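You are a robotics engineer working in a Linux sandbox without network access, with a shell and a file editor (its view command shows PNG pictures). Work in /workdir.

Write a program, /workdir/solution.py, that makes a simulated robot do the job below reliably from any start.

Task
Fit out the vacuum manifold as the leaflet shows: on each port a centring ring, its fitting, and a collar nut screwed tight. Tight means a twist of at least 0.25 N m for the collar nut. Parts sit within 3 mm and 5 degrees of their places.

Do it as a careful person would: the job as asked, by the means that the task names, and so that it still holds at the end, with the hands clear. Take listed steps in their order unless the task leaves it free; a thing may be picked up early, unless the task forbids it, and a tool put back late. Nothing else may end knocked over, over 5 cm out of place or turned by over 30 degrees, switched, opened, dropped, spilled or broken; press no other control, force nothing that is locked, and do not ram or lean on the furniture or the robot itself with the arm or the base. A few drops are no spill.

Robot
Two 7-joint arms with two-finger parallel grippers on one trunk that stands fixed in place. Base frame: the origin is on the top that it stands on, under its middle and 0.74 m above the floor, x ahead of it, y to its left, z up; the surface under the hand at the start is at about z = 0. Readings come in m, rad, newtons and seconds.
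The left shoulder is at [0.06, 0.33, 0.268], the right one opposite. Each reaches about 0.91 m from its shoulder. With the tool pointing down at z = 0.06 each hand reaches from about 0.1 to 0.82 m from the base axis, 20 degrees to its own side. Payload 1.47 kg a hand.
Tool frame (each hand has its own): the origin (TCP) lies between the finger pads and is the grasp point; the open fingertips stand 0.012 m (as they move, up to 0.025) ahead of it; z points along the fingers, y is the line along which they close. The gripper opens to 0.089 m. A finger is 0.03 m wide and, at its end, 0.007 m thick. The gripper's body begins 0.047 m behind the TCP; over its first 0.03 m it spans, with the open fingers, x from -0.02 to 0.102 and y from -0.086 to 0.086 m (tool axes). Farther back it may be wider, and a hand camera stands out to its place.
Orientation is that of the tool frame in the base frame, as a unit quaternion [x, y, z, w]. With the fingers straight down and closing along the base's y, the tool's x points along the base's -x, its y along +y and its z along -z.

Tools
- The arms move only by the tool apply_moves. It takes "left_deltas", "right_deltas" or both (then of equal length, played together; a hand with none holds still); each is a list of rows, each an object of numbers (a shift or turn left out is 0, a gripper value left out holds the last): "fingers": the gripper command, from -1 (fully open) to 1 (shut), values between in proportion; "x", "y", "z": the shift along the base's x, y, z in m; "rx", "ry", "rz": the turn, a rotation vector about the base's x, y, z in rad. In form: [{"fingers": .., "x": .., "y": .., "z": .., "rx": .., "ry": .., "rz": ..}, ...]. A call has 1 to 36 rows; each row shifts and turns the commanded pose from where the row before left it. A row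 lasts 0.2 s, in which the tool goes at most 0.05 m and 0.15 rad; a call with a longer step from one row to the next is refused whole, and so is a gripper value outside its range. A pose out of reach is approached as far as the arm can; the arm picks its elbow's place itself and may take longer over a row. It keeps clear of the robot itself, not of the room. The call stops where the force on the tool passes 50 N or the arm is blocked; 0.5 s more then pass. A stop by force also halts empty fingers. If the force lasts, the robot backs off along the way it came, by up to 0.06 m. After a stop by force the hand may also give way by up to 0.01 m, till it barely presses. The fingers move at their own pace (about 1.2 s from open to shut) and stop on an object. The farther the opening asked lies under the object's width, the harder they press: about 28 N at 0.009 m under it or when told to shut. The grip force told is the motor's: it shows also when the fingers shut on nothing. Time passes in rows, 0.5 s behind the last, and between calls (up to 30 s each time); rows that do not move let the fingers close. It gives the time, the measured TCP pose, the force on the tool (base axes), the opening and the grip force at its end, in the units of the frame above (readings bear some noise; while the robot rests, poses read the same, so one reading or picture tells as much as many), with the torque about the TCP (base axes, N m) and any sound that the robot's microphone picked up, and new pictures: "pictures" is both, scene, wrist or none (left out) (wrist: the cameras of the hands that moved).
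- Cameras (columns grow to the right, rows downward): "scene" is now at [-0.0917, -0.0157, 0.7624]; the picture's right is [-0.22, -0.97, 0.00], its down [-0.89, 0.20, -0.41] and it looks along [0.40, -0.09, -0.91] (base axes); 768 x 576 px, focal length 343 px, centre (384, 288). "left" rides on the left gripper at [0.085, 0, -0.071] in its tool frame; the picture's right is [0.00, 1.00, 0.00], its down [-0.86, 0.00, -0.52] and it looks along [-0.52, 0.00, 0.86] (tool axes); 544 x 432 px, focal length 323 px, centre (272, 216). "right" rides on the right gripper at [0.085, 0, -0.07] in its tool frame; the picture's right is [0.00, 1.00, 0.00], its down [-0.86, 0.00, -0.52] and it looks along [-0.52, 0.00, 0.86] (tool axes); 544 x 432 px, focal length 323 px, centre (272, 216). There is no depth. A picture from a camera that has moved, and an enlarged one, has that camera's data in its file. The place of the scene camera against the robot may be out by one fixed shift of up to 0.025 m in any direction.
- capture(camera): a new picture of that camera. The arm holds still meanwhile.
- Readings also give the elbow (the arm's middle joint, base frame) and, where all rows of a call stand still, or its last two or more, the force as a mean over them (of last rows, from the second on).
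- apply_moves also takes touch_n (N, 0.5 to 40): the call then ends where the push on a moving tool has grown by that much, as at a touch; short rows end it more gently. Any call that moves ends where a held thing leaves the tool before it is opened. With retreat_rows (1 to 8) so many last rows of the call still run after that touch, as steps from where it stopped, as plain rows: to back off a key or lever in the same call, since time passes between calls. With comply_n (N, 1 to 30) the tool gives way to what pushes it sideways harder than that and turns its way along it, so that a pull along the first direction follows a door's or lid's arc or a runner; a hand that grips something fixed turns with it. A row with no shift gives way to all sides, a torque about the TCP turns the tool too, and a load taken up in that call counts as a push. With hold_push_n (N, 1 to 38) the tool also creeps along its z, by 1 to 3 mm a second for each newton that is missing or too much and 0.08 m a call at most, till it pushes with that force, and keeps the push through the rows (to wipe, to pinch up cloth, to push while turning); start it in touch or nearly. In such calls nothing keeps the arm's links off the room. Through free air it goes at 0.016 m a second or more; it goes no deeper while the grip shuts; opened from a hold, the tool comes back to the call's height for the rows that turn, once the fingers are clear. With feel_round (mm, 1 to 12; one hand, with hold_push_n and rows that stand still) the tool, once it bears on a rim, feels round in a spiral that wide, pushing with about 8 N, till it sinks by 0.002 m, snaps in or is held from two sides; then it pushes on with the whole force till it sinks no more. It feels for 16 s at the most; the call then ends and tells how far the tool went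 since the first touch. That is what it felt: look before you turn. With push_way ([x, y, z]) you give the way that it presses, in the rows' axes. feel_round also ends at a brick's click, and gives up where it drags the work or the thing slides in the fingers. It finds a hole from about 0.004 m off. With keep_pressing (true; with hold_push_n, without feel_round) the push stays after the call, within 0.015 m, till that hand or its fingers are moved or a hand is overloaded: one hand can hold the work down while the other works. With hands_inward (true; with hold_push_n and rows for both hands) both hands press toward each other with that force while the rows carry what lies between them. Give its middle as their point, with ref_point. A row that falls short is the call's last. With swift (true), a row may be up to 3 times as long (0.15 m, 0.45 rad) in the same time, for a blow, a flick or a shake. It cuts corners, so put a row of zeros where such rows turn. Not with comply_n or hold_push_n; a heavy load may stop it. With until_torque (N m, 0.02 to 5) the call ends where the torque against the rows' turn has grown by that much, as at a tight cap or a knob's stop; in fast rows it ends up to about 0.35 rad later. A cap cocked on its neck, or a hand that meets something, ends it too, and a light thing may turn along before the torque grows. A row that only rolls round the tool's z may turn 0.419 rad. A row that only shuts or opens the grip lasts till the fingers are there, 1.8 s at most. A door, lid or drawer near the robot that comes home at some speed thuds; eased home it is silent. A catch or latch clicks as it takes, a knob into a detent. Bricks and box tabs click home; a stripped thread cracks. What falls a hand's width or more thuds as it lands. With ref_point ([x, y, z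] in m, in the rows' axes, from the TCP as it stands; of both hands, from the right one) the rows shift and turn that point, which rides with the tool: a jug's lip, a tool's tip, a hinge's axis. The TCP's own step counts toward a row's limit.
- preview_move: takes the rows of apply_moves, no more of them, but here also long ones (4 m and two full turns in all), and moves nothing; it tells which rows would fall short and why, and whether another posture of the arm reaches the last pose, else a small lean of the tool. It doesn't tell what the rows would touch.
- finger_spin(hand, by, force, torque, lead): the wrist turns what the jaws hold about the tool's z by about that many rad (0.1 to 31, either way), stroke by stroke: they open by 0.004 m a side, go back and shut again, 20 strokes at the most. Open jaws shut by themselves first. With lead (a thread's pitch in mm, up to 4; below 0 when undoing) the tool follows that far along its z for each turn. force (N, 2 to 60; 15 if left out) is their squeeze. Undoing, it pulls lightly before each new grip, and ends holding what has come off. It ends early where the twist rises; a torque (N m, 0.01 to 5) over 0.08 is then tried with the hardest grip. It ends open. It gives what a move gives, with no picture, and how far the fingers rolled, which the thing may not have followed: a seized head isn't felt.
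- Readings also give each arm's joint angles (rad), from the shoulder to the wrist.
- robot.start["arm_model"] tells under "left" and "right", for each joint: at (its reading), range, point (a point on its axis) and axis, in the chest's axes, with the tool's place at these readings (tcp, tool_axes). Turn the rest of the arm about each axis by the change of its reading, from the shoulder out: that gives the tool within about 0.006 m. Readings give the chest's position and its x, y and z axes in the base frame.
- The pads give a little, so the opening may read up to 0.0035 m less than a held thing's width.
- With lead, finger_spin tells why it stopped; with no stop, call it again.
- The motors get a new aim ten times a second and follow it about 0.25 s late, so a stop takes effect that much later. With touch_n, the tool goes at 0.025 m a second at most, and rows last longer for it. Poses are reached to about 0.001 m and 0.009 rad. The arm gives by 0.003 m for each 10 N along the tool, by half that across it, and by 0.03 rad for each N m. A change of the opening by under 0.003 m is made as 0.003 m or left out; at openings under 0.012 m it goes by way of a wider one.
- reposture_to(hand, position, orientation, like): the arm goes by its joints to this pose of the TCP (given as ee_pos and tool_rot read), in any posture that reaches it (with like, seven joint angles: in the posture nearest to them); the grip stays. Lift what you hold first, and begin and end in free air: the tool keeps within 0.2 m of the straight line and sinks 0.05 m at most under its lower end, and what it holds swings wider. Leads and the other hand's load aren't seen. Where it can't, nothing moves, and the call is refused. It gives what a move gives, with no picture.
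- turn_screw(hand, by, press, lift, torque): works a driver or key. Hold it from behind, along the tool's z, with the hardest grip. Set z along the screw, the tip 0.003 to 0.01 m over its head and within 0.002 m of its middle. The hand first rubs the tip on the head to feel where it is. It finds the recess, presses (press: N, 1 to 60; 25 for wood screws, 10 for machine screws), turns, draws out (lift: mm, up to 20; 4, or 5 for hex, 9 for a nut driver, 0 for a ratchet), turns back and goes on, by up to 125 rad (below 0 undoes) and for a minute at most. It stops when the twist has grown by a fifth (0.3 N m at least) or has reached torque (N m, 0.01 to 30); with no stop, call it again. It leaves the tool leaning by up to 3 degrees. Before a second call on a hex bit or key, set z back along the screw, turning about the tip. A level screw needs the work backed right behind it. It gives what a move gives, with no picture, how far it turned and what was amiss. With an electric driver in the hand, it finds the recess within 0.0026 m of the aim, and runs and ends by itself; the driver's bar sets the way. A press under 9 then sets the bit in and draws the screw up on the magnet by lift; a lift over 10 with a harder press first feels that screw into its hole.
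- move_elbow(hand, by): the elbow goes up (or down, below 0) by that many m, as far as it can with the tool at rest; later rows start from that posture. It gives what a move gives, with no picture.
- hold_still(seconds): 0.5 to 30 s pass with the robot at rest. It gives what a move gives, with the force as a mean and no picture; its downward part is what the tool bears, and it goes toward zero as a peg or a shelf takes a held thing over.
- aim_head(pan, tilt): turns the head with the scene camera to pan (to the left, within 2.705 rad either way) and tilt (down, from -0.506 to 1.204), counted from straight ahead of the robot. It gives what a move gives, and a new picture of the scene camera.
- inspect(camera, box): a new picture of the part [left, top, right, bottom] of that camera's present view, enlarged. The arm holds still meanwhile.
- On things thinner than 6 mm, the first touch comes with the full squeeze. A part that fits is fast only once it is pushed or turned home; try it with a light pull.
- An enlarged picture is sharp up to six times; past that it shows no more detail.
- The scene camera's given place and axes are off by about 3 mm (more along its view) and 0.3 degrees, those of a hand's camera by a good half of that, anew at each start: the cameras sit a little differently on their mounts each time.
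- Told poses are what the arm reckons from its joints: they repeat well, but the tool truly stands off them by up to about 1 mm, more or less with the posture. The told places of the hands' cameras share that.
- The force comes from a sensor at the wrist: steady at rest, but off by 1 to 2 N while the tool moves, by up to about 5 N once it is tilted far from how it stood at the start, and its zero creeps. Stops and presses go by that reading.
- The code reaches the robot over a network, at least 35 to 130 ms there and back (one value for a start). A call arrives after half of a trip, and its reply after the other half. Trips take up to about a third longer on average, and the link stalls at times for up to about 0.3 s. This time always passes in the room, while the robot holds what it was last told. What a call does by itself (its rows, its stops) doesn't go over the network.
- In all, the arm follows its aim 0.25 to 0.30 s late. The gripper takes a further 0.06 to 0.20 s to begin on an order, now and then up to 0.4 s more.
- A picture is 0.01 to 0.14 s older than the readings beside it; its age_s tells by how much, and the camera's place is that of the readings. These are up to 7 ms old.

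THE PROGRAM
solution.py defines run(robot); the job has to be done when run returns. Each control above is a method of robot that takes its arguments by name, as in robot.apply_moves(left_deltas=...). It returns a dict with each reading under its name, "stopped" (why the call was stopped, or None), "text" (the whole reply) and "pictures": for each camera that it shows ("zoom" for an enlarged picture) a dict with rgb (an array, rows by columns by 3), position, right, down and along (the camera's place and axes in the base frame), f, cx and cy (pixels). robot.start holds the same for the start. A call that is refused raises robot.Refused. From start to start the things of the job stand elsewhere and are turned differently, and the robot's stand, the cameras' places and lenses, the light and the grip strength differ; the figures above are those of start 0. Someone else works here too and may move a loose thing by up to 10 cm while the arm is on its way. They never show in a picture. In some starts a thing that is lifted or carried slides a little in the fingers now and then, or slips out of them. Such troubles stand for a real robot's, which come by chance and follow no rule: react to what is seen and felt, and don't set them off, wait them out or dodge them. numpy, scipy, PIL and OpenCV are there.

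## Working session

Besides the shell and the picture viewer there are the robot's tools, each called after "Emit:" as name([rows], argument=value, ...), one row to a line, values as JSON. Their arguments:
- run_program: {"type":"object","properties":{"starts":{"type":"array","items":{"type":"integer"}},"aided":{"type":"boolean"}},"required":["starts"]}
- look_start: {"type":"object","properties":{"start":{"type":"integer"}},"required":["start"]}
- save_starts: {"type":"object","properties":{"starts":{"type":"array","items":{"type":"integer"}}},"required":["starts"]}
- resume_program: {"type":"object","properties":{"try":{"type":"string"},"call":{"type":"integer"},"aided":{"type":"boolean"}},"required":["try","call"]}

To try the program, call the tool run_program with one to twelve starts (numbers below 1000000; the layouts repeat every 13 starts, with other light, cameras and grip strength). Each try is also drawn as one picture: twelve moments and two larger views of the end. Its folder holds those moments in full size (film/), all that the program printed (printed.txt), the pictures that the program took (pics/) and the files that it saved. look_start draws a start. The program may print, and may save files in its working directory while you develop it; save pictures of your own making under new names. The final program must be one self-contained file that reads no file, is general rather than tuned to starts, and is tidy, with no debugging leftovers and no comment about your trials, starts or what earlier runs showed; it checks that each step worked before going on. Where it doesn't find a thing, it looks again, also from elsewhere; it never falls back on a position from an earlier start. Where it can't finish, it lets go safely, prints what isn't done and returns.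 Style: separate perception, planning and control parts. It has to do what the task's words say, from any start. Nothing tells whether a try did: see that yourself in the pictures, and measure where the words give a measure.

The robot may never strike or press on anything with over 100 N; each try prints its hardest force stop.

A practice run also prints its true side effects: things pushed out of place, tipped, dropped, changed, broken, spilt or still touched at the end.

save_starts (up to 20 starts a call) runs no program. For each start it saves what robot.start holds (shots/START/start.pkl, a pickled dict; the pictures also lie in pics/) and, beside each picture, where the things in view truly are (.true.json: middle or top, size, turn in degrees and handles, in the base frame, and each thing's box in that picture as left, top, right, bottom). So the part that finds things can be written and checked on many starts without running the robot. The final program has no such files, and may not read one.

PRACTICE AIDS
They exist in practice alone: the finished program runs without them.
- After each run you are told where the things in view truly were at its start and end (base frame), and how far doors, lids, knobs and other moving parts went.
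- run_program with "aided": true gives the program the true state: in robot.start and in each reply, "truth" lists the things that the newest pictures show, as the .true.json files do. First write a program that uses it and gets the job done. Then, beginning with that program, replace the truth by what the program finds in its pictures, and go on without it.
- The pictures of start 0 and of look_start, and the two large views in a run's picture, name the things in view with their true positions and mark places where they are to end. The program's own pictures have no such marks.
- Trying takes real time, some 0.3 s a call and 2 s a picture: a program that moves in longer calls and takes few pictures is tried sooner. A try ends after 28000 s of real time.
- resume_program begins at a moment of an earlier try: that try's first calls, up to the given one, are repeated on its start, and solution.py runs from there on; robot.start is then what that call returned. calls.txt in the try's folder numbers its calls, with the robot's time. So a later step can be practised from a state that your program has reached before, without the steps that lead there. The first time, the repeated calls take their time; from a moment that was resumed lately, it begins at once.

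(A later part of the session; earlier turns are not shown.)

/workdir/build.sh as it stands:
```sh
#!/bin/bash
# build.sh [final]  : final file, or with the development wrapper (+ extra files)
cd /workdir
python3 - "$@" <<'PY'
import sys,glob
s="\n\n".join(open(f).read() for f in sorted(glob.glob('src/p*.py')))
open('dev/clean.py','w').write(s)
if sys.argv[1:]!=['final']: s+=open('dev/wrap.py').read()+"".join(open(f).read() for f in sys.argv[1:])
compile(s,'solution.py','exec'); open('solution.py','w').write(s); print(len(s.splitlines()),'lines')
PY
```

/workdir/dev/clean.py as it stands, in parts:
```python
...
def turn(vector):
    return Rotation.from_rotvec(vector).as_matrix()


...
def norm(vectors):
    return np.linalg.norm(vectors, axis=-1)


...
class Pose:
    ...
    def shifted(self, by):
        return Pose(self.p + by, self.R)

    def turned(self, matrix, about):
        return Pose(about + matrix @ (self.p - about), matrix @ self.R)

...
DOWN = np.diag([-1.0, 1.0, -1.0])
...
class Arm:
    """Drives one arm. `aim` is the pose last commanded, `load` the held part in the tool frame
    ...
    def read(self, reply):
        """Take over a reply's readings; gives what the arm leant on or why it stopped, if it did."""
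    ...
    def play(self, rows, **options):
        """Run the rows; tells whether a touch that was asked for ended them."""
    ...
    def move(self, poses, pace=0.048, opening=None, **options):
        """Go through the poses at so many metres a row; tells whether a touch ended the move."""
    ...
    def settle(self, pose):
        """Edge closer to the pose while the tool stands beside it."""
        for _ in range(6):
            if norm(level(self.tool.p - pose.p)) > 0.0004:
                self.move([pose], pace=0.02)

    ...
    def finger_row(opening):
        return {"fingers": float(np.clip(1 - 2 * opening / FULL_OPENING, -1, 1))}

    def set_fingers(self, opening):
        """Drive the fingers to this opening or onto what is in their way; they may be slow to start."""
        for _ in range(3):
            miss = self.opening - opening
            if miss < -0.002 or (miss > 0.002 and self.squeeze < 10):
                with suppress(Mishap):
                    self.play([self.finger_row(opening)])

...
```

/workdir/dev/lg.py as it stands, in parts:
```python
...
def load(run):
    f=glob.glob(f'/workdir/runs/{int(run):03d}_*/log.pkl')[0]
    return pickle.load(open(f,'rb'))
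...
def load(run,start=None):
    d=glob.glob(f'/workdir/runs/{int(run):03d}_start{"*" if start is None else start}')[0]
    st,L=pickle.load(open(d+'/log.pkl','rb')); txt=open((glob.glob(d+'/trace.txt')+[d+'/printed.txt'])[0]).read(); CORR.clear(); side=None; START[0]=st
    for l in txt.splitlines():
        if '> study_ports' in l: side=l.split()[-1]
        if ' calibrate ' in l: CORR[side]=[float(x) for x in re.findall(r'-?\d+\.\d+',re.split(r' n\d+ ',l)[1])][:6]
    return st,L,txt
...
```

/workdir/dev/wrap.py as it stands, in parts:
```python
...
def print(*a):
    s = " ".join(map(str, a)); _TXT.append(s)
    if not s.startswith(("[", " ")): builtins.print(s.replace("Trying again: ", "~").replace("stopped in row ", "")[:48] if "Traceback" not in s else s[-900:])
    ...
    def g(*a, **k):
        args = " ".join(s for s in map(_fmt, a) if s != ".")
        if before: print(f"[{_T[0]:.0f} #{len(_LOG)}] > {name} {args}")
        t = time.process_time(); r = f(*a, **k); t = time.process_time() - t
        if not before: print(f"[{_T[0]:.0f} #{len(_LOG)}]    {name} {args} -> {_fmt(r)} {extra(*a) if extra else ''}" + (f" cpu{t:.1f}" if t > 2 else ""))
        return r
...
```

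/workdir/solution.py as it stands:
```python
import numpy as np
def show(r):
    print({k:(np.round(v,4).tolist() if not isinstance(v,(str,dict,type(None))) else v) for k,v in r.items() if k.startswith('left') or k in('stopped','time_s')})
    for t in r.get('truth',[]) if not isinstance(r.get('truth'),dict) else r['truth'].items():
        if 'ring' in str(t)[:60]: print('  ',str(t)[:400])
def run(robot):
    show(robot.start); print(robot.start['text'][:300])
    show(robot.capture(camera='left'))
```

Emit:
resume_program(try="036_start203", call=86, aided=true)

```text
start 203: the program ran to its end; ended at 136 s after 1 calls; force stops 0; side effects: none; picture: runs/040_start203/film.png
truly, at the start (base frame, m): centring ring middle [0.347, -0.041, 0.007], turned 88.0 degrees; vent plug middle [0.443, 0.181, 0.024], turned 10.0 degrees; centring ring middle [0.403, -0.047, 0.007], turned 3.0 degrees; vacuum sensor middle [0.347, 0.046, 0.026], turned -8.0 degrees; centring ring middle [0.289, 0.182, 0.007], turned 11.0 degrees; hose nozzle middle [0.145, -0.093, 0.024], turned -59.0 degrees; collar nut middle [0.4, -0.15, 0.013], turned 120.0 degrees; collar nut middle [0.144, -0.188, 0.013], turned 71.0 degrees; collar nut middle [0.323, -0.334, 0.013], turned -71.0 degrees; stirrer gland middle [0.262, -0.469, 0.077], turned -90.0 degrees; leaflet middle [0.56, -0.173, 0.133], turned -91.0 degrees; scrap tray middle [0.29, 0.287, 0.018], turned -90.0 degrees; stem thermometer middle [0.2, -0.469, 0.049], turned -90.0 degrees; paddle stirrer middle [0.475, -0.565, 0.09], turned -90.0 degrees; hand nut middle [0.26, 0.426, 0.084], turned -90.0 degrees
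truly, at the end (base frame, m): centring ring middle [0.26, -0.018, 0.079], turned 117.0 degrees; vent plug middle [0.443, 0.181, 0.024], turned 10.0 degrees; centring ring middle [0.261, -0.106, 0.081], turned -2.0 degrees; vacuum sensor middle [0.347, 0.046, 0.026], turned -8.0 degrees; centring ring middle [0.289, 0.182, 0.007], turned 11.0 degrees; hose nozzle middle [0.145, -0.093, 0.024], turned -59.0 degrees; collar nut middle [0.4, -0.15, 0.013], turned 120.0 degrees; collar nut middle [0.144, -0.188, 0.013], turned 71.0 degrees; collar nut middle [0.323, -0.334, 0.013], turned -71.0 degrees; stirrer gland middle [0.262, -0.469, 0.077], turned -90.0 degrees; stem thermometer middle [0.2, -0.469, 0.049], turned -90.0 degrees; leaflet middle [0.56, -0.173, 0.133], turned -91.0 degrees; thermometer pocket middle [0.138, -0.469, 0.05], turned -90.0 degrees; glass kettle middle [0.303, -0.725, 0.07], turned -90.0 degrees; gland cap middle [0.3, -0.58, 0.007], turned -90.0 degrees; head plate middle [0.152, -0.595, 0.022], turned 90.0 degrees
{'stopped': None, 'time_s': 136.0, 'left_ee_pos': [0.2615, -0.108, 0.1018], 'left_tool_rot': [0.0, 0.999, 0.0, 0.051], 'left_ft_force': [-0.1, -0.1, 0.2], 'left_mean force': [-0.08, 0.03, 0.14], 'left_moment': [0.02, -0.02, 0.0], 'left_opening': 0.0496, 'left_gripper_force': 0.0, 'left_joint angles': [0.356, 0.29, 0.836, 2.19, -0.45, 0.766, -1.644], 'left_elbow': [0.1561, 0.2521, 0.5392], "left joints allow a turn about the tool's z of": [1.745, -4.887]}
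   {'name': 'centring ring', 'centre': [0.26, -0.018, 0.079], 'size': [0.036, 0.036, 0.014], 'yaw': 117.0, 'tilt': 0, 'foot_top_z': [0.072, 0.086]}
   {'name': 'centring ring', 'centre': [0.261, -0.107, 0.08], 'size': [0.036, 0.036, 0.014], 'yaw': -1.0, 'tilt': 1, 'foot_top_z': [0.073, 0.088]}
   {'name': 'centring ring', 'centre': [0.289, 0.182, 0.007], 'size': [0.036, 0.036, 0.014], 'yaw': 11.0, 'tilt': 0, 'foot_top_z': [0.0, 0.014]}
time_s: 136.0
left_ee_pos: [0.2615, -0.108, 0.1018]
left_tool_rot: [0.0, 0.999, 0.0, 0.051]
left_ft_force: [-0.1, -0.1, 0.2]
left_mean force: [-0.08, 0.03, 0.14]
left_moment: [0.02, -0.02, 0.0]
left_opening: 0.0496
left_gripper_force: 0.0
left_joint angles: [0.356, 0.29, 0.836, 2.19, -0.45, 0.766, -
{'stopped': None}
   {'name': 'centring ring', 'centre': [0.26, -0.018, 0.079], 'size': [0.036, 0.036, 0.014], 'yaw': 117.0, 'tilt': 0, 'foot_top_z': [0.072, 0.086]}
   {'name': 'centring ring', 'centre': [0.261, -0.106, 0.081], 'size': [0.036, 0.036, 0.014], 'yaw': -1.0, 'tilt': 4, 'foot_top_z': [0.072, 0.09]}
   {'name': 'centring ring', 'centre': [0.289, 0.182, 0.007], 'size': [0.036, 0.036, 0.014], 'yaw': 11.0, 'tilt': 0, 'foot_top_z': [0.0, 0.014]}
```

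```bash
cd /workdir && cat > dev/x1.py <<'E'


def ring(r, y=-0.108):
    t=min((t for t in r['truth'] if t['name']=='centring ring'), key=lambda t:abs(t['centre'][1]-y)+abs(t['centre'][0]-.26))
    return (round(t['centre'][0]*1000-260),round(t['centre'][1]*1000-y*1000),round(t['centre'][2]*1000-79),int(t['tilt']),int(t['yaw']))
def watch(robot,n):
    out=[];last=None
    for i in range(n):
        r=robot.preview_move(left_deltas=[{'z':0.001}])
        if 'truth' not in r: r=robot.hold_still(seconds=0.5)
        s=ring(r)
        if s!=last: out.append(f"{i}:{','.join(map(str,s))}")
        last=s
    return ' '.join(out)
def mkarm(robot):
    robot.start['pictures']={c: robot.capture(camera=c)["pictures"][c] for c in ("left",)}
    return Arm(robot,'left')
E
bash build.sh final; cat dev/x1.py >> solution.py; cat >> solution.py <<'E'
def run(robot):
    print('truth' in robot.preview_move(left_deltas=[{'z':0.001}]), 'arm_model' in robot.start)
    print(watch(robot,60))
    print(robot.hold_still(seconds=.5)['time_s'])
E
```

```text
1854 lines
```

Emit:
resume_program(try="036_start203", call=86, aided=true)

```text
start 203: the program ran to its end; ended at 143 s after 62 calls; force stops 0; side effects: none; picture: runs/041_start203/film.png
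truly, at the start (base frame, m): centring ring middle [0.347, -0.041, 0.007], turned 88.0 degrees; vent plug middle [0.443, 0.181, 0.024], turned 10.0 degrees; centring ring middle [0.403, -0.047, 0.007], turned 3.0 degrees; vacuum sensor middle [0.347, 0.046, 0.026], turned -8.0 degrees; centring ring middle [0.289, 0.182, 0.007], turned 11.0 degrees; hose nozzle middle [0.145, -0.093, 0.024], turned -59.0 degrees; collar nut middle [0.4, -0.15, 0.013], turned 120.0 degrees; collar nut middle [0.144, -0.188, 0.013], turned 71.0 degrees; collar nut middle [0.323, -0.334, 0.013], turned -71.0 degrees; stirrer gland middle [0.262, -0.469, 0.077], turned -90.0 degrees; leaflet middle [0.56, -0.173, 0.133], turned -91.0 degrees; scrap tray middle [0.29, 0.287, 0.018], turned -90.0 degrees; stem thermometer middle [0.2, -0.469, 0.049], turned -90.0 degrees; paddle stirrer middle [0.475, -0.565, 0.09], turned -90.0 degrees; hand nut middle [0.26, 0.426, 0.084], turned -90.0 degrees
truly, at the end (base frame, m): centring ring middle [0.26, -0.018, 0.079], turned 117.0 degrees; vent plug middle [0.443, 0.181, 0.024], turned 10.0 degrees; centring ring middle [0.267, -0.109, 0.079], turned -27.0 degrees; vacuum sensor middle [0.347, 0.046, 0.026], turned -8.0 degrees; centring ring middle [0.289, 0.182, 0.007], turned 11.0 degrees; hose nozzle middle [0.145, -0.093, 0.024], turned -59.0 degrees; collar nut middle [0.4, -0.15, 0.013], turned 120.0 degrees; collar nut middle [0.144, -0.188, 0.013], turned 71.0 degrees; collar nut middle [0.323, -0.334, 0.013], turned -71.0 degrees; stirrer gland middle [0.262, -0.469, 0.077], turned -90.0 degrees; stem thermometer middle [0.2, -0.469, 0.049], turned -90.0 degrees; leaflet middle [0.56, -0.173, 0.133], turned -91.0 degrees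; thermometer pocket middle [0.138, -0.469, 0.05], turned -90.0 degrees; glass kettle middle [0.303, -0.725, 0.07], turned -90.0 degrees; gland cap middle [0.3, -0.58, 0.007], turned -90.0 degrees; head plate middle [0.152, -0.595, 0.022], turned 90.0 degrees
True True
0:1,2,2,6,-1 1:2,2,3,9,-3 2:2,2,4,12,-2 3:2,3,4,15,-5 4:2,3,5,17,-7 5:0,1,5,15,-24 6:3,0,0,1,-26 7:4,-2,1,4,-21 8:5,-1,0,7,-25 9:5,0,0,13,-26 10:7,-1,0,0,-27
143.0
```

```bash
cd /workdir && bash build.sh final; cat dev/x1.py >> solution.py; cat >> solution.py <<'E'
def run(robot):
    arm=mkarm(robot); base=arm.tool.shifted(-Z*0.002); rng=np.random.default_rng(0)
    for k in range(40):
        h=[0,0.001,0.002,0.003][k%4]
        off=np.r_[rng.normal(0,0.0003,2),h]
        arm.move([base.shifted(off)],pace=0.001,touch_n=3)
        r=robot.preview_move(left_deltas=[{'z':0.001}]); s=f"h{h*1000:.0f} z{arm.tool.p[2]*1000:.1f} F{arm.force[2]} op{arm.opening} {ring(r)} |"
        arm.set_fingers(0.05)
        print(s,watch(robot,8))
        if abs(ring(robot.hold_still(seconds=.5))[0])>3: break
        arm.move([base.shifted(-Z*0.0005)],pace=0.001)
        arm.set_fingers(0.0318)
        arm.move([base.shifted(Z*0.008)],pace=0.02)
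E
```

```text
1854 lines
```

Emit:
resume_program(try="036_start203", call=85, aided=true)

```text
start 203: the program crashed; ended at 471 s after 496 calls; force stops 0; side effects: none; picture: runs/042_start203/film.png
truly, at the start (base frame, m): centring ring middle [0.347, -0.041, 0.007], turned 88.0 degrees; vent plug middle [0.443, 0.181, 0.024], turned 10.0 degrees; centring ring middle [0.403, -0.047, 0.007], turned 3.0 degrees; vacuum sensor middle [0.347, 0.046, 0.026], turned -8.0 degrees; centring ring middle [0.289, 0.182, 0.007], turned 11.0 degrees; hose nozzle middle [0.145, -0.093, 0.024], turned -59.0 degrees; collar nut middle [0.4, -0.15, 0.013], turned 120.0 degrees; collar nut middle [0.144, -0.188, 0.013], turned 71.0 degrees; collar nut middle [0.323, -0.334, 0.013], turned -71.0 degrees; stirrer gland middle [0.262, -0.469, 0.077], turned -90.0 degrees; leaflet middle [0.56, -0.173, 0.133], turned -91.0 degrees; scrap tray middle [0.29, 0.287, 0.018], turned -90.0 degrees; stem thermometer middle [0.2, -0.469, 0.049], turned -90.0 degrees; paddle stirrer middle [0.475, -0.565, 0.09], turned -90.0 degrees; hand nut middle [0.26, 0.426, 0.084], turned -90.0 degrees
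truly, at the end (base frame, m): centring ring middle [0.26, -0.018, 0.079], turned 117.0 degrees; vent plug middle [0.443, 0.181, 0.024], turned 10.0 degrees; centring ring middle [0.26, -0.108, 0.079], turned 12.0 degrees; vacuum sensor middle [0.347, 0.046, 0.026], turned -8.0 degrees; centring ring middle [0.289, 0.182, 0.007], turned 11.0 degrees; hose nozzle middle [0.145, -0.093, 0.024], turned -59.0 degrees; collar nut middle [0.4, -0.15, 0.013], turned 120.0 degrees; collar nut middle [0.144, -0.188, 0.013], turned 71.0 degrees; collar nut middle [0.323, -0.334, 0.013], turned -71.0 degrees; stirrer gland middle [0.262, -0.469, 0.077], turned -90.0 degrees; stem thermometer middle [0.2, -0.469, 0.049], turned -90.0 degrees; leaflet middle [0.56, -0.173, 0.133], turned -91.0 degrees; thermometer pocket middle [0.138, -0.469, 0.05], turned -90.0 degrees; glass kettle middle [0.303, -0.725, 0.07], turned -90.0 degrees; gland cap middle [0.3, -0.58, 0.007], turned -90.0 degrees; head plate middle [0.152, -0.595, 0.022], turned 90.0 degrees
101.8 F0.7 op0.0326 (0, 1, 0, 0, 4) | 0:0,1,0,0,4 3:0,0,0,0,4
h2 z102.3 F0.2 op0.0326 (0, 1, 1, 1, 5) | 0:0,1,0,0,5
h3 z103.0 F0.2 op0.0326 (1, 0, 2, 1, 6) | 0:1,0,0,0,7
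h0 z101.4 F0.4 op0.0326 (0, 0, 0, 0, 7) | 0:0,0,0,0,7
h1 z101.2 F0.2 op0.0323 (0, 0, 0, 0, 7) | 0:0,0,0,0,7
h2 z101.9 F-0.1 op0.0323 (0, 1, 1, 0, 8) | 0:0,1,0,0,8
h3 z102.9 F-0.1 op0.0323 (0, 0, 1, 0, 8) | 0:0,0,0,0,9
h0 z101.8 F0.0 op0.0326 (0, 1, 0, 0, 10) | 0:0,1,0,0,10
h1 z102.0 F-0.2 op0.0323 (0, 1, 1, 2, 11) | 0:0,1,0,0,11
h2 z101.7 F0.3 op0.0323 (1, 1, 0, 0, 12) | 0:0,1,0,0,12
h3 z102.4 F-0.3 op0.0323 (1, 0, 1, 1, 11) | 0:1,0,0,0,11
h0 z101.8 F0.3 op0.0323 (0, 0, 0, 0, 11) | 0:0,1,0,0,11
h1 z101.8 F0.2 op0.0326 (0, 1, 0, 0, 11) | 0:0,1,0,0,11
h2 z101.7 F0.4 op0.0323 (0, 0, 0, 0, 11) | 0:0,0,0,0,12
h3 z102.6 F-0.1 op0.0323 (0, 1, 1, 0, 11) | 0:0,1,0,0,11
h0 z101.7 F-0.2 op0.0323 (1, 0, 0, 0, 11) | 0:1,0,0,0,11
h1 z101.5 F0.6 op0.0326 (1, 0, 0, 0, 12) | 0:1,0,0,0,12
h2 z102.6 F0.1 op0.0326 (0, 0, 1, 1, 11) | 0:0,0,0,0,11
h3 z102.9 F-0.2 op0.0323 (0, 1, 1, 0, 11) | 0:0,1,0,0,11
h0 z101.7 F0.3 op0.0323 (0, 1, 0, 0, 11) | 0:0,1,0,0,11
h1 z101.7 F0.5 op0.0323 (0, 0, 0, 0, 11) | 0:0,0,0,0,11
h2 z101.5 F0.3 op0.0323 (0, 0, 0, 0, 11) | 0:0,0,0,0,11
h3 z103.1 F-0.1 op0.0326 (1, 0, 2, 1, 11) | 0:1,0,0,0,11
h0 z101.8 F0.2 op0.0323 (1, 0, 0, 1, 11) | 0:1,0,0,0,11
h1 z101.8 F1.9 op0.0323 (1, 0, 0, 0, 11) | 0:1,0,0,0,11
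h2 z101.5 F0.2 op0.0323 (1, 0, 0, 0, 11) | 0:1,0,0,0,11
h3 z102.4 F0.1 op0.0323 (0, 1, 1, 0, 11) | 0:0,0,0,0,11
h0 z101.7 F0.1 op0.0323 (0, 0, 0, 0, 11) | 0:0,0,0,0,11
h1 z101.6 F0.1 op0.0323 (0, 0, 0, 0, 11) | 0:0,0,0,0,11
h2 z102.1 F-0.4 op0.0323 (0, 0, 0, 0, 11) | 0:0,0,0,0,11
Traceback (most recent call last):
  File "solution.py", line 1884, in run
    arm.move([base.shifted(Z*0.008)],pace=0.02)
    ~~~~~~~~^^^^^^^^^^^^^^^^^^^^^^^^^^^^^^^^^^^
  File "solution.py", line 1320, in move
    if self.play([row | fingers for row in self.rows(poses + poses[-1:], pace, 0.148)], **options):
       ~~~~~~~~~^^^^^^^^^^^^^^^^^^^^^^^^^^^^^^^^^^^^^^^^^^^^^^^^^^^^^^^^^^^^^^^^^^^^^^^^^^^^^^^^^^
  File "solution.py", line 1313, in play
    raise Mishap(stopped)
<run_path>.Mishap: stopped in row 2 (left hand): the held thing left the tool; the commanded pose is now the measured one
```

```bash
cd /workdir; bash build.sh final; cat dev/x1.py >> solution.py; cat >> solution.py <<'E'
def run(robot):
    arm=mkarm(robot); R=arm.tool.R; base=Pose(np.array([0.268,-0.109,0.1005]),R)
    def st(tag):
        r=robot.hold_still(seconds=.5); arm.read(r); print(tag,np.round(arm.tool.p*1000,1),arm.force,arm.opening,arm.squeeze,ring(r))
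    for op in (0.0318,0.029,0.026,0.0):
        arm.move([base],touch_n=5); arm.set_fingers(op); st(f'grip{op}')
        for k in range(1,6):
            try: arm.move([base.shifted(Z*0.002*k)],pace=0.002)
            except Mishap as m: print(str(m)[:60]); break
            st(' up')
        if ring(robot.hold_still(seconds=.5))[2]>4: break
        arm.set_fingers(0.05); st('open')
E
```

```text
1854 lines
```

Emit:
resume_program(try="036_start203", call=88, aided=true)

```text
start 203: the program ran to its end; ended at 178 s after 31 calls; force stops 1, the hardest at 51 N; side effects: none; picture: runs/043_start203/film.png
truly, at the start (base frame, m): centring ring middle [0.347, -0.041, 0.007], turned 88.0 degrees; vent plug middle [0.443, 0.181, 0.024], turned 10.0 degrees; centring ring middle [0.403, -0.047, 0.007], turned 3.0 degrees; vacuum sensor middle [0.347, 0.046, 0.026], turned -8.0 degrees; centring ring middle [0.289, 0.182, 0.007], turned 11.0 degrees; hose nozzle middle [0.145, -0.093, 0.024], turned -59.0 degrees; collar nut middle [0.4, -0.15, 0.013], turned 120.0 degrees; collar nut middle [0.144, -0.188, 0.013], turned 71.0 degrees; collar nut middle [0.323, -0.334, 0.013], turned -71.0 degrees; stirrer gland middle [0.262, -0.469, 0.077], turned -90.0 degrees; leaflet middle [0.56, -0.173, 0.133], turned -91.0 degrees; scrap tray middle [0.29, 0.287, 0.018], turned -90.0 degrees; stem thermometer middle [0.2, -0.469, 0.049], turned -90.0 degrees; paddle stirrer middle [0.475, -0.565, 0.09], turned -90.0 degrees; hand nut middle [0.26, 0.426, 0.084], turned -90.0 degrees
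truly, at the end (base frame, m): centring ring middle [0.26, -0.018, 0.079], turned 117.0 degrees; vent plug middle [0.443, 0.181, 0.024], turned 10.0 degrees; centring ring middle [0.267, -0.109, 0.079], turned -27.0 degrees; vacuum sensor middle [0.347, 0.046, 0.026], turned -8.0 degrees; centring ring middle [0.289, 0.182, 0.007], turned 11.0 degrees; hose nozzle middle [0.145, -0.093, 0.024], turned -59.0 degrees; collar nut middle [0.4, -0.15, 0.013], turned 120.0 degrees; collar nut middle [0.144, -0.188, 0.013], turned 71.0 degrees; collar nut middle [0.323, -0.334, 0.013], turned -71.0 degrees; leaflet middle [0.56, -0.173, 0.133], turned -91.0 degrees; stirrer gland middle [0.262, -0.469, 0.077], turned -90.0 degrees; stem thermometer middle [0.2, -0.469, 0.049], turned -90.0 degrees; thermometer pocket middle [0.138, -0.469, 0.05], turned -90.0 degrees; glass kettle middle [0.303, -0.725, 0.07], turned -90.0 degrees; gland cap middle [0.3, -0.58, 0.007], turned -90.0 degrees; head plate middle [0.152, -0.595, 0.022], turned 90.0 degrees
grip0.0318 [ 267.7 -109.2  101.6] [-0.5  1.2  1.8] 0.036 11.4 (7, -1, 0, 0, -27)
 up [ 268.  -110.1  106.5] [-3.8  3.3 14.4] 0.0326 1.7 (7, -1, 0, 0, -27)
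stopped in row 1 (left hand): the held thing left the tool; 
open [ 267.9 -109.9  106.5] [ 0.  -0.1  0.2] 0.05 0.1 (7, -1, 0, 0, -27)
grip0.029 [ 267.2 -109.1  102.5] [-4.4  2.8  6. ] 0.0357 16.8 (7, -1, 0, 0, -27)
stopped in row 2 (left hand): the held thing left the tool; 
open [ 264.4 -111.2  107.8] [-0.1 -0.3  0.2] 0.05 0.1 (7, -1, 0, 0, -27)
grip0.026 [ 265.2 -109.5  107.6] [-5.3  3.1 13. ] 0.0279 4.6 (7, -1, 0, 0, -27)
stopped in row 1 (left hand): the held thing left the tool; 
open [ 262.7 -111.1  107.5] [-0.1  0.   0.1] 0.0503 0.1 (7, -1, 0, 0, -27)
grip0.0 [ 266.1 -108.9  102.6] [-3.1  2.1  5.1] 0.0357 26.7 (7, -1, 0, 0, -27)
stopped in row 2 (left hand): the force on the tool passed i
open [ 265.2 -110.6  111.8] [-0.2 -0.2  0. ] 0.05 0.0 (7, -1, 0, 0, -27)
```

```bash
cd /workdir; bash build.sh final; cat dev/x1.py >> solution.py; cat >> solution.py <<'E'
def run(robot):
    arm=mkarm(robot); R=DOWN; base=Pose(np.array([0.267,-0.109,0.1012]),R)
    def st(tag):
        r=robot.hold_still(seconds=.5); arm.read(r); print(tag,np.round(arm.tool.p*1000,1),arm.force,r['left_moment'],arm.opening,arm.squeeze,ring(r)); return ring(r)
    mid=np.array([0.267,-0.109,0.079])
    for tag,goal,opt in (('-x',base.shifted(-X*0.007),dict(touch_n=20)),('+x',base.shifted(X*0.007),dict(touch_n=20)),('+y',base.shifted(Y*0.007),dict(touch_n=25)),('-y',base.shifted(-Y*0.007),dict(touch_n=25)),
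                     ('rz',base.turned(turn(Z*0.3),mid),dict(until_torque=0.8)),('-rz',base.turned(turn(-Z*0.3),mid),dict(until_torque=0.8))):
        try:
            arm.move([base],touch_n=5); arm.set_fingers(0)
            arm.move([goal],pace=0.001,**opt)
        except Mishap as m: print(str(m)[:70])
        s=st(tag); arm.set_fingers(0.05)
        if s[:3]!=(7,-1,0): break
    st('end')
E
```

```text
1854 lines
```

Emit:
resume_program(try="036_start203", call=88, aided=true)

```text
start 203: the program ran to its end; ended at 182 s after 29 calls; force stops 0; side effects: none; picture: runs/044_start203/film.png
truly, at the start (base frame, m): centring ring middle [0.347, -0.041, 0.007], turned 88.0 degrees; vent plug middle [0.443, 0.181, 0.024], turned 10.0 degrees; centring ring middle [0.403, -0.047, 0.007], turned 3.0 degrees; vacuum sensor middle [0.347, 0.046, 0.026], turned -8.0 degrees; centring ring middle [0.289, 0.182, 0.007], turned 11.0 degrees; hose nozzle middle [0.145, -0.093, 0.024], turned -59.0 degrees; collar nut middle [0.4, -0.15, 0.013], turned 120.0 degrees; collar nut middle [0.144, -0.188, 0.013], turned 71.0 degrees; collar nut middle [0.323, -0.334, 0.013], turned -71.0 degrees; stirrer gland middle [0.262, -0.469, 0.077], turned -90.0 degrees; leaflet middle [0.56, -0.173, 0.133], turned -91.0 degrees; scrap tray middle [0.29, 0.287, 0.018], turned -90.0 degrees; stem thermometer middle [0.2, -0.469, 0.049], turned -90.0 degrees; paddle stirrer middle [0.475, -0.565, 0.09], turned -90.0 degrees; hand nut middle [0.26, 0.426, 0.084], turned -90.0 degrees
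truly, at the end (base frame, m): centring ring middle [0.26, -0.018, 0.079], turned 117.0 degrees; vent plug middle [0.443, 0.181, 0.024], turned 10.0 degrees; centring ring middle [0.267, -0.109, 0.079], turned -27.0 degrees; vacuum sensor middle [0.347, 0.046, 0.026], turned -8.0 degrees; centring ring middle [0.289, 0.182, 0.007], turned 11.0 degrees; hose nozzle middle [0.145, -0.093, 0.024], turned -59.0 degrees; collar nut middle [0.4, -0.15, 0.013], turned 120.0 degrees; collar nut middle [0.144, -0.188, 0.013], turned 71.0 degrees; collar nut middle [0.323, -0.334, 0.013], turned -71.0 degrees; leaflet middle [0.56, -0.173, 0.133], turned -91.0 degrees; stirrer gland middle [0.262, -0.469, 0.077], turned -90.0 degrees; stem thermometer middle [0.2, -0.469, 0.049], turned -90.0 degrees; thermometer pocket middle [0.138, -0.469, 0.05], turned -90.0 degrees; glass kettle middle [0.303, -0.725, 0.07], turned -90.0 degrees; gland cap middle [0.3, -0.58, 0.007], turned -90.0 degrees; head plate middle [0.152, -0.595, 0.022], turned 90.0 degrees
-x [ 265.5 -109.   110.5] [-0.9  1.7  7.3] [0.2, 0.06, 0.01] 0.0 21.5 (7, -1, 0, 0, -27)
+x [ 267.7 -109.   102.1] [-2.6  2.4  5.2] [-0.07, 0.0, 0.16] 0.0357 27.9 (7, -1, 0, 0, -27)
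stopped in row 7 (left hand): the held thing left the tool; the comman
+y [ 265.5 -108.9  107.4] [-2.9  7.6 16.2] [0.6, -0.07, 0.03] 0.0245 28.0 (7, -1, 0, 0, -27)
the left arm fell short of its goal
-y [ 267.8 -109.    98.1] [-2.9 15.7  5.9] [0.44, 0.06, -0.13] 0.0388 28.0 (7, -1, 0, 0, -27)
the left arm fell short of its goal
rz [ 267.8 -115.5  102.7] [0.  0.1 0.1] [-0.01, 0.0, 0.0] 0.0496 0.0 (7, -1, 0, 0, -27)
-rz [ 266.5 -109.   106.9] [-3.9  7.1 15.3] [0.0, 0.2, 0.1] 0.0245 27.8 (7, -1, 0, 0, -27)
end [ 267.  -109.   107.2] [-0.3 -0.2 -0.1] [0.03, -0.04, 0.0] 0.0503 0.0 (7, -1, 0, 0, -27)
```

```bash
cd /workdir; cat > dev/x2.py <<'E'
def run(robot):
    import json
    arm=mkarm(robot); rng=np.random.default_rng(SEED); log=[]
    arm.move([arm.tool.shifted(-Z*0.002)],pace=0.001,touch_n=3); arm.set_fingers(0.05)
    def now(): return ring(robot.preview_move(left_deltas=[{'z':0.001}]))
    yaw=0; c=np.array([0.2598,-0.1079,0.1008])
    for k in range(N):
        h=HS[k%len(HS)]
        try:
            s=now(); arm.move([Pose(c,turn(Z*yaw)@DOWN)],pace=0.02); arm.set_fingers(0.0318)
            yaw=float(np.clip(yaw+rng.normal(0,0.1),-.4,.4))
            arm.move([Pose(c+np.r_[rng.normal(0,0.0003,2)-np.array([s[0],0])/1500,h/1000],turn(Z*yaw)@DOWN)],pace=0.002)
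        except Mishap as m: h=-1
        a=now(); arm.set_fingers(0.05); b=now(); d=now()
        log.append((h,a,b,d))
        if b!=d or b[3]>0 or abs(b[4]-a[4])>3:
            print(k,h,a,b,d,watch(robot,15))
            if max(map(abs,now()[:3]))>2: break
    json.dump(log,open('cyc.json','w'))
    from collections import Counter
    print(len(log),sorted(Counter(a[2] for h,a,b,d in log).items()))
E
bash build.sh final; cat dev/x1.py >> solution.py; echo "SEED=1;N=200;HS=[1,2,2.5,3,3.5]" >> solution.py; cat dev/x2.py >> solution.py
```

```text
1854 lines
```

Emit:
resume_program(try="036_start203", call=85, aided=true)

```text
start 203: the program ran to its end; ended at 399 s after 435 calls; force stops 0; side effects: none; picture: runs/045_start203/film.png
truly, at the start (base frame, m): centring ring middle [0.347, -0.041, 0.007], turned 88.0 degrees; vent plug middle [0.443, 0.181, 0.024], turned 10.0 degrees; centring ring middle [0.403, -0.047, 0.007], turned 3.0 degrees; vacuum sensor middle [0.347, 0.046, 0.026], turned -8.0 degrees; centring ring middle [0.289, 0.182, 0.007], turned 11.0 degrees; hose nozzle middle [0.145, -0.093, 0.024], turned -59.0 degrees; collar nut middle [0.4, -0.15, 0.013], turned 120.0 degrees; collar nut middle [0.144, -0.188, 0.013], turned 71.0 degrees; collar nut middle [0.323, -0.334, 0.013], turned -71.0 degrees; stirrer gland middle [0.262, -0.469, 0.077], turned -90.0 degrees; leaflet middle [0.56, -0.173, 0.133], turned -91.0 degrees; scrap tray middle [0.29, 0.287, 0.018], turned -90.0 degrees; stem thermometer middle [0.2, -0.469, 0.049], turned -90.0 degrees; paddle stirrer middle [0.475, -0.565, 0.09], turned -90.0 degrees; hand nut middle [0.26, 0.426, 0.084], turned -90.0 degrees
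truly, at the end (base frame, m): centring ring middle [0.26, -0.018, 0.079], turned 117.0 degrees; vent plug middle [0.443, 0.181, 0.024], turned 10.0 degrees; centring ring middle [0.267, -0.11, 0.083], turned 68.0 degrees; vacuum sensor middle [0.347, 0.046, 0.026], turned -8.0 degrees; centring ring middle [0.289, 0.182, 0.007], turned 11.0 degrees; hose nozzle middle [0.145, -0.093, 0.024], turned -59.0 degrees; collar nut middle [0.4, -0.15, 0.013], turned 120.0 degrees; collar nut middle [0.144, -0.188, 0.013], turned 71.0 degrees; collar nut middle [0.323, -0.334, 0.013], turned -71.0 degrees; stirrer gland middle [0.262, -0.469, 0.077], turned -90.0 degrees; stem thermometer middle [0.2, -0.469, 0.049], turned -90.0 degrees; leaflet middle [0.56, -0.173, 0.133], turned -91.0 degrees; thermometer pocket middle [0.138, -0.469, 0.05], turned -90.0 degrees; glass kettle middle [0.303, -0.725, 0.07], turned -90.0 degrees; gland cap middle [0.3, -0.58, 0.007], turned -90.0 degrees; head plate middle [0.152, -0.595, 0.022], turned 90.0 degrees
0 1 (1, 1, 0, 0, 6) (1, 1, 0, 0, 6) (0, 1, 0, 0, 6) 0:0,1,0,0,6
31 2 (1, -1, 2, 1, 20) (0, -1, 0, 0, 20) (0, 0, 0, 0, 20) 0:0,0,0,0,20
47 2.5 (8, 2, 10, 33, 60) (7, -2, 4, 33, 67) (7, -2, 4, 33, 67) 0:7,-2,4,33,67 2:7,-2,4,33,68 6:7,-2,4,32,68
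48 [(0, 3), (1, 9), (2, 19), (3, 16), (10, 1)]
```

```bash
cd /workdir; head -3 runs/042_start203/printed.txt; bash build.sh final; cat dev/x1.py >> solution.py; cat >> solution.py <<'E'
def run(robot):
    arm=mkarm(robot)
    print(watch(robot,30))
    arm.set_fingers(0.05)
    print(watch(robot,20))
E
```

```text
h0 z101.3 F0.5 op0.0326 (0, 0, 1, 0, 4) | 0:0,0,0,0,4
h1 z101.8 F0.7 op0.0326 (0, 1, 0, 0, 4) | 0:0,1,0,0,4 3:0,0,0,0,4
h2 z102.3 F0.2 op0.0326 (0, 1, 1, 1, 5) | 0:0,1,0,0,5
1854 lines
```

Emit:
resume_program(try="036_start203", call=85, aided=true)

```text
start 203: the program ran to its end; ended at 141 s after 52 calls; force stops 0; side effects: none; picture: runs/046_start203/film.png
truly, at the start (base frame, m): centring ring middle [0.347, -0.041, 0.007], turned 88.0 degrees; vent plug middle [0.443, 0.181, 0.024], turned 10.0 degrees; centring ring middle [0.403, -0.047, 0.007], turned 3.0 degrees; vacuum sensor middle [0.347, 0.046, 0.026], turned -8.0 degrees; centring ring middle [0.289, 0.182, 0.007], turned 11.0 degrees; hose nozzle middle [0.145, -0.093, 0.024], turned -59.0 degrees; collar nut middle [0.4, -0.15, 0.013], turned 120.0 degrees; collar nut middle [0.144, -0.188, 0.013], turned 71.0 degrees; collar nut middle [0.323, -0.334, 0.013], turned -71.0 degrees; stirrer gland middle [0.262, -0.469, 0.077], turned -90.0 degrees; leaflet middle [0.56, -0.173, 0.133], turned -91.0 degrees; scrap tray middle [0.29, 0.287, 0.018], turned -90.0 degrees; stem thermometer middle [0.2, -0.469, 0.049], turned -90.0 degrees; paddle stirrer middle [0.475, -0.565, 0.09], turned -90.0 degrees; hand nut middle [0.26, 0.426, 0.084], turned -90.0 degrees
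truly, at the end (base frame, m): centring ring middle [0.26, -0.018, 0.079], turned 117.0 degrees; vent plug middle [0.443, 0.181, 0.024], turned 10.0 degrees; centring ring middle [0.26, -0.107, 0.079], turned -22.0 degrees; vacuum sensor middle [0.347, 0.046, 0.026], turned -8.0 degrees; centring ring middle [0.289, 0.182, 0.007], turned 11.0 degrees; hose nozzle middle [0.145, -0.093, 0.024], turned -59.0 degrees; collar nut middle [0.4, -0.15, 0.013], turned 120.0 degrees; collar nut middle [0.144, -0.188, 0.013], turned 71.0 degrees; collar nut middle [0.323, -0.334, 0.013], turned -71.0 degrees; stirrer gland middle [0.262, -0.469, 0.077], turned -90.0 degrees; stem thermometer middle [0.2, -0.469, 0.049], turned -90.0 degrees; leaflet middle [0.56, -0.173, 0.133], turned -91.0 degrees; thermometer pocket middle [0.138, -0.469, 0.05], turned -90.0 degrees; glass kettle middle [0.303, -0.725, 0.07], turned -90.0 degrees; gland cap middle [0.3, -0.58, 0.007], turned -90.0 degrees; head plate middle [0.152, -0.595, 0.022], turned 90.0 degrees
0:0,0,2,0,4
0:0,1,0,0,-22
```

```bash
cd /workdir && cat > dev/rel.py <<'E'
import pickle,glob,sys,numpy as np
from scipy.spatial.transform import Rotation as Ro
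rows=[]
for f in sorted(sum((glob.glob(f'runs/{int(r):03d}_start*/log.pkl') for r in sys.argv[1:]),[])):
    try: st,log=pickle.load(open(f,'rb'))
    except Exception as e: continue
    prev=None; tg={}
    L=[(n,k,r) for n,k,r in log if isinstance(r,dict) and 'left_ee_pos' in r and 'truth' in r]
    for i,(n,k,r) in enumerate(L[:-1]):
        if i==0: continue
        prev=L[i-1][2]
        for s in('left','right'):
            if prev[s+'_opening']>0.04 and r[s+'_opening']<0.036: tg[s]=r['time_s']
            if 0.03<prev[s+'_opening']<0.036 and r[s+'_opening']>0.04 and 0.095<prev[s+'_ee_pos'][2]<0.11:
                p=np.array(prev[s+'_ee_pos'])
                def ring(r):
                    c=[t for t in r['truth'] if t['name']=='centring ring' and np.linalg.norm(np.array(t['centre'])-p)<0.04]
                    return c[0] if c else None
                a,b,c=ring(prev),ring(r),ring(L[i+1][2])
                if not(a and b and c): continue
                R=Ro.from_quat(prev[s+'_tool_rot']).as_matrix()
                d=(c['yaw']-a['yaw']+180)%360-180
                rows.append((abs(d),f[5:-8],s[0],f"dyaw{d:.0f} z{a['centre'][2]*1000:.0f} tcp{p[2]*1000:.1f} lean{R[2,0]:.2f} op{prev[s+'_opening']} sq{prev[s+'_gripper_force']} F{prev[s+'_ft_force']} held{r['time_s']-tg.get(s,0):.0f}s tilt{a['tilt']},{b['tilt']},{c['tilt']} rel{(a['yaw']-np.degrees(np.arctan2(R[1,0],R[0,0])))%90:.0f} {str(prev['stopped'])[:20]}"))
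rows.sort(reverse=True)
print(len(rows),np.bincount(np.minimum([int(r[0]) for r in rows],10)))
for r in rows[:22]: print(*r[1:])
print('...')
for r in rows[22::6]: print(*r[1:])
E
python3 dev/rel.py $(seq 14 35)
```

```text
162 [114  42   1   1   0   2   1   0   0   0   1]
015_start23 l dyaw13 z80 tcp101.0 lean0.00 op0.0318 sq3.3 F[-0.1, 0.0, 0.2] held11s tilt0,0,0 rel73 None
035_start54 l dyaw-6 z81 tcp101.6 lean0.00 op0.0323 sq1.8 F[0.1, 0.1, -0.3] held19s tilt0,0,0 rel32 None
027_start31 l dyaw-5 z80 tcp100.7 lean-0.01 op0.0328 sq3.3 F[0.1, 0.1, 0.5] held18s tilt1,0,0 rel50 None
023_start24 l dyaw5 z81 tcp101.5 lean-0.01 op0.0319 sq2.6 F[-0.2, 0.0, -0.4] held16s tilt0,0,0 rel62 None
035_start55 l dyaw-3 z80 tcp101.3 lean0.10 op0.0328 sq2.4 F[0.1, -0.2, 0.4] held17s tilt0,0,0 rel55 None
015_start21 l dyaw-2 z80 tcp101.1 lean-0.00 op0.032 sq2.4 F[-0.1, 0.7, 0.8] held16s tilt0,0,0 rel1 None
035_start66 r dyaw1 z80 tcp101.1 lean0.00 op0.0327 sq3.4 F[0.2, -0.1, 0.4] held19s tilt0,0,0 rel26 None
035_start66 r dyaw-1 z80 tcp100.9 lean0.00 op0.0324 sq2.3 F[0.0, 0.0, 0.0] held17s tilt0,0,0 rel81 None
034_start57 l dyaw1 z80 tcp101.0 lean-0.01 op0.0324 sq2.1 F[0.1, 0.2, -0.1] held15s tilt0,0,0 rel10 None
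034_start54 l dyaw1 z81 tcp101.1 lean-0.00 op0.0323 sq1.7 F[-0.1, 0.1, 0.3] held13s tilt0,0,0 rel8 stopped in row 9 (le
034_start49 r dyaw1 z80 tcp101.5 lean-0.10 op0.0323 sq2.2 F[-0.8, -0.8, 3.6] held28s tilt0,0,0 rel51 None
034_start102 l dyaw1 z80 tcp100.8 lean0.00 op0.0324 sq2.3 F[0.1, 0.3, -0.1] held18s tilt0,0,0 rel72 stopped in row 8 (le
033_start59 r dyaw1 z81 tcp101.6 lean-0.10 op0.0323 sq1.6 F[0.2, -0.9, 0.3] held15s tilt0,0,0 rel33 stopped in row 8 (ri
033_start52 l dyaw-1 z80 tcp101.5 lean-0.00 op0.0328 sq2.2 F[0.5, 0.4, 0.5] held17s tilt0,0,0 rel81 stopped in row 9 (le
033_start47 l dyaw1 z81 tcp101.6 lean-0.10 op0.0325 sq2.2 F[0.1, 0.0, 0.4] held18s tilt0,0,0 rel76 stopped in row 8 (le
033_start102 l dyaw-1 z80 tcp100.8 lean-0.00 op0.0324 sq2.0 F[0.4, 0.3, 0.2] held20s tilt0,0,0 rel34 None
032_start104 r dyaw1 z80 tcp101.1 lean-0.00 op0.0328 sq2.1 F[-0.5, 0.1, 0.2] held15s tilt0,0,0 rel1 stopped in row 9 (ri
032_start104 r dyaw1 z80 tcp100.9 lean-0.00 op0.032 sq2.2 F[-0.4, -0.2, 0.5] held15s tilt0,0,0 rel33 stopped in row 9 (ri
030_start53 r dyaw1 z80 tcp100.8 lean-0.01 op0.0324 sq2.4 F[0.2, -0.3, -0.1] held25s tilt0,0,0 rel54 None
030_start50 l dyaw-1 z80 tcp101.0 lean-0.00 op0.0328 sq2.7 F[-0.3, 0.1, 0.2] held16s tilt0,0,0 rel15 stopped in row 8 (le
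030_start44 r dyaw1 z80 tcp101.1 lean-0.00 op0.0327 sq1.7 F[-1.0, 0.0, 1.6] held22s tilt4,0,0 rel59 None
027_start34 l dyaw1 z80 tcp101.5 lean0.00 op0.0329 sq2.6 F[1.8, 1.8, 0.5] held22s tilt4,0,0 rel44 None
...
027_start31 r dyaw-1 z80 tcp101.4 lean-0.00 op0.0328 sq1.7 F[0.5, -0.3, 0.6] held23s tilt0,0,0 rel61 stopped in row 8 (ri
025_start34 l dyaw1 z82 tcp102.5 lean0.00 op0.0324 sq2.6 F[-0.2, 0.5, -0.4] held11s tilt180,180,180 rel9 None
025_start31 r dyaw-1 z81 tcp101.7 lean-0.00 op0.0328 sq2.3 F[0.5, -0.1, 0.3] held14s tilt0,0,0 rel39 stopped in row 9 (ri
015_start30 l dyaw-1 z80 tcp101.3 lean-0.00 op0.0321 sq2.4 F[0.1, 0.0, -0.1] held14s tilt0,0,0 rel87 None
015_start12 r dyaw1 z80 tcp101.1 lean-0.00 op0.0319 sq3.0 F[-0.6, 0.6, 2.0] held16s tilt4,0,0 rel75 None
035_start55 l dyaw0 z80 tcp100.8 lean-0.00 op0.0331 sq2.4 F[0.2, 0.3, -0.1] held20s tilt0,0,0 rel83 None
034_start58 l dyaw0 z80 tcp101.0 lean0.00 op0.0319 sq2.5 F[0.6, -2.1, 2.7] held20s tilt0,0,0 rel17 None
034_start49 l dyaw0 z80 tcp100.9 lean-0.00 op0.0323 sq2.1 F[0.3, -0.4, -0.3] held19s tilt1,0,0 rel73 None
033_start52 l dyaw0 z81 tcp101.3 lean0.00 op0.0328 sq2.4 F[0.7, -0.2, 0.0] held15s tilt0,0,0 rel53 stopped in row 8 (le
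033_start104 r dyaw0 z80 tcp101.8 lean-0.00 op0.0324 sq2.0 F[-0.3, 0.0, -0.3] held15s tilt0,0,0 rel2 None
032_start110 l dyaw0 z80 tcp101.4 lean-0.10 op0.0323 sq2.4 F[0.0, 1.4, 2.8] held18s tilt0,0,0 rel71 None
030_start51 r dyaw0 z80 tcp100.8 lean0.00 op0.0329 sq2.8 F[-0.9, 0.0, 0.2] held21s tilt0,0,0 rel26 None
030_start46 l dyaw0 z80 tcp100.7 lean-0.00 op0.0329 sq1.9 F[-2.7, -1.4, 2.0] held15s tilt4,0,0 rel8 None
029_start32 r dyaw0 z80 tcp101.6 lean0.00 op0.0325 sq2.5 F[0.4, 0.8, 0.4] held20s tilt4,0,0 rel57 stopped in row 8 (ri
027_start33 r dyaw0 z80 tcp100.7 lean0.00 op0.0324 sq2.8 F[-0.1, -0.2, 0.5] held13s tilt0,0,0 rel76 None
027_start29 l dyaw0 z80 tcp101.0 lean-0.00 op0.0324 sq2.6 F[-0.6, 0.0, 4.0] held27s tilt0,0,0 rel82 None
025_start38 r dyaw0 z80 tcp100.8 lean-0.00 op0.0324 sq2.6 F[0.1, -0.2, -0.2] held15s tilt0,0,0 rel89 None
025_start29 l dyaw0 z80 tcp100.9 lean-0.00 op0.032 sq3.1 F[0.4, 0.1, 0.2] held14s tilt2,0,0 rel82 None
023_start27 r dyaw0 z80 tcp101.3 lean0.00 op0.0319 sq3.1 F[-0.1, 0.4, 0.4] held14s tilt4,0,0 rel67 None
023_start20 l dyaw0 z81 tcp101.0 lean-0.00 op0.0323 sq3.1 F[-0.1, 0.3, 0.5] held18s tilt0,0,0 rel69 stopped in row 8 (le
015_start28 l dyaw0 z80 tcp100.0 lean0.00 op0.0325 sq3.0 F[0.2, 0.4, 0.3] held13s tilt0,0,0 rel73 None
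015_start25 r dyaw0 z80 tcp100.7 lean0.00 op0.032 sq3.1 F[-0.2, -0.1, 0.5] held16s tilt1,0,0 rel73 stopped in row 8 (ri
015_start21 l dyaw0 z80 tcp101.2 lean0.00 op0.032 sq2.3 F[0.0, -0.2, 0.4] held13s tilt0,0,0 rel74 None
015_start19 l dyaw0 z80 tcp100.9 lean0.00 op0.0321 sq3.1 F[0.2, 0.1, 1.2] held13s tilt0,0,0 rel0 None
```

```bash
cd /workdir; cat > dev/x3.py <<'E'
def run(robot):
    import json
    arm=mkarm(robot); rng=np.random.default_rng(SEED); log=[]
    def now(): return ring(robot.preview_move(left_deltas=[{'z':0.001}]))
    for op in (0.035,0.038,0.05):
        with suppress(Mishap): arm.play([arm.finger_row(op)])
        print(arm.opening,arm.squeeze,watch(robot,8))
    yaw=0; c=np.array([0.2598,-0.1079,0.1003])
    for k in range(N):
        h=HS[k%len(HS)]
        s=now()
        if max(map(abs,s[:3]))>2: break
        try:
            arm.move([Pose(c,turn(Z*yaw)@DOWN)],pace=0.02); arm.set_fingers(0.0318); g=arm.tool.p.copy()
            yaw=float(np.clip(yaw+rng.normal(0,0.1),-.4,.4)); R=turn(Z*yaw)@DOWN
            p=np.r_[c[:2]+rng.normal(0,0.0002,2)-np.array([s[0],0])/1500,g[2]]
            arm.move([arm.aim.shifted(Z*0.01),Pose(p+Z*0.012,R)],pace=0.02); arm.settle(Pose(p+Z*0.012,R))
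            arm.move([Pose(p+Z*0.005,R),Pose(p+Z*0.003,R),Pose(p+Z*0.002,R),Pose(p+Z*max(h,1)/1000,R),Pose(p+Z*h/1000,R)],pace=0.004,touch_n=3)
        except Mishap as m: h=-9
        f=arm.force.tolist(); dz=round((arm.tool.p[2]-g[2])*1000,1)
        a=now(); arm.set_fingers(0.05); b=now(); d=now()
        log.append((h,dz,f,a,b,d))
        if b[3]>0 or abs(d[4]-a[4])>1: print(k,h,dz,f,a,b,d,watch(robot,12))
    json.dump(log,open('cyc.json','w'))
    from collections import Counter
    print(len(log),sorted(Counter((l[0],l[3][2]) for l in log).items()))
E
bash build.sh final; cat dev/x1.py >> solution.py; echo "SEED=2;N=300;HS=[-0.7,1.2]" >> solution.py; cat dev/x3.py >> solution.py
```

```text
1854 lines
```

Emit:
resume_program(try="036_start203", call=85, aided=true)

```text
start 203: the program ran to its end; ended at 141 s after 29 calls; force stops 0; side effects: none; picture: runs/047_start203/film.png
truly, at the start (base frame, m): centring ring middle [0.347, -0.041, 0.007], turned 88.0 degrees; vent plug middle [0.443, 0.181, 0.024], turned 10.0 degrees; centring ring middle [0.403, -0.047, 0.007], turned 3.0 degrees; vacuum sensor middle [0.347, 0.046, 0.026], turned -8.0 degrees; centring ring middle [0.289, 0.182, 0.007], turned 11.0 degrees; hose nozzle middle [0.145, -0.093, 0.024], turned -59.0 degrees; collar nut middle [0.4, -0.15, 0.013], turned 120.0 degrees; collar nut middle [0.144, -0.188, 0.013], turned 71.0 degrees; collar nut middle [0.323, -0.334, 0.013], turned -71.0 degrees; stirrer gland middle [0.262, -0.469, 0.077], turned -90.0 degrees; leaflet middle [0.56, -0.173, 0.133], turned -91.0 degrees; scrap tray middle [0.29, 0.287, 0.018], turned -90.0 degrees; stem thermometer middle [0.2, -0.469, 0.049], turned -90.0 degrees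; paddle stirrer middle [0.475, -0.565, 0.09], turned -90.0 degrees; hand nut middle [0.26, 0.426, 0.084], turned -90.0 degrees
truly, at the end (base frame, m): centring ring middle [0.26, -0.018, 0.079], turned 117.0 degrees; vent plug middle [0.443, 0.181, 0.024], turned 10.0 degrees; centring ring middle [0.257, -0.112, 0.082], turned -43.0 degrees; vacuum sensor middle [0.347, 0.046, 0.026], turned -8.0 degrees; centring ring middle [0.289, 0.182, 0.007], turned 11.0 degrees; hose nozzle middle [0.145, -0.093, 0.024], turned -59.0 degrees; collar nut middle [0.4, -0.15, 0.013], turned 120.0 degrees; collar nut middle [0.144, -0.188, 0.013], turned 71.0 degrees; collar nut middle [0.323, -0.334, 0.013], turned -71.0 degrees; stirrer gland middle [0.262, -0.469, 0.077], turned -90.0 degrees; stem thermometer middle [0.2, -0.469, 0.049], turned -90.0 degrees; leaflet middle [0.56, -0.173, 0.133], turned -91.0 degrees; thermometer pocket middle [0.138, -0.469, 0.05], turned -90.0 degrees; glass kettle middle [0.303, -0.725, 0.07], turned -90.0 degrees; gland cap middle [0.3, -0.58, 0.007], turned -90.0 degrees; head plate middle [0.152, -0.595, 0.022], turned 90.0 degrees
0.0357 0.6 0:-4,-2,7,28,-36 2:-4,-2,7,29,-36
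0.0388 0.3 0:-4,-3,6,25,-39 1:-4,-3,6,25,-40
0.05 0.1 0:-3,-4,3,22,-43
0 []
```

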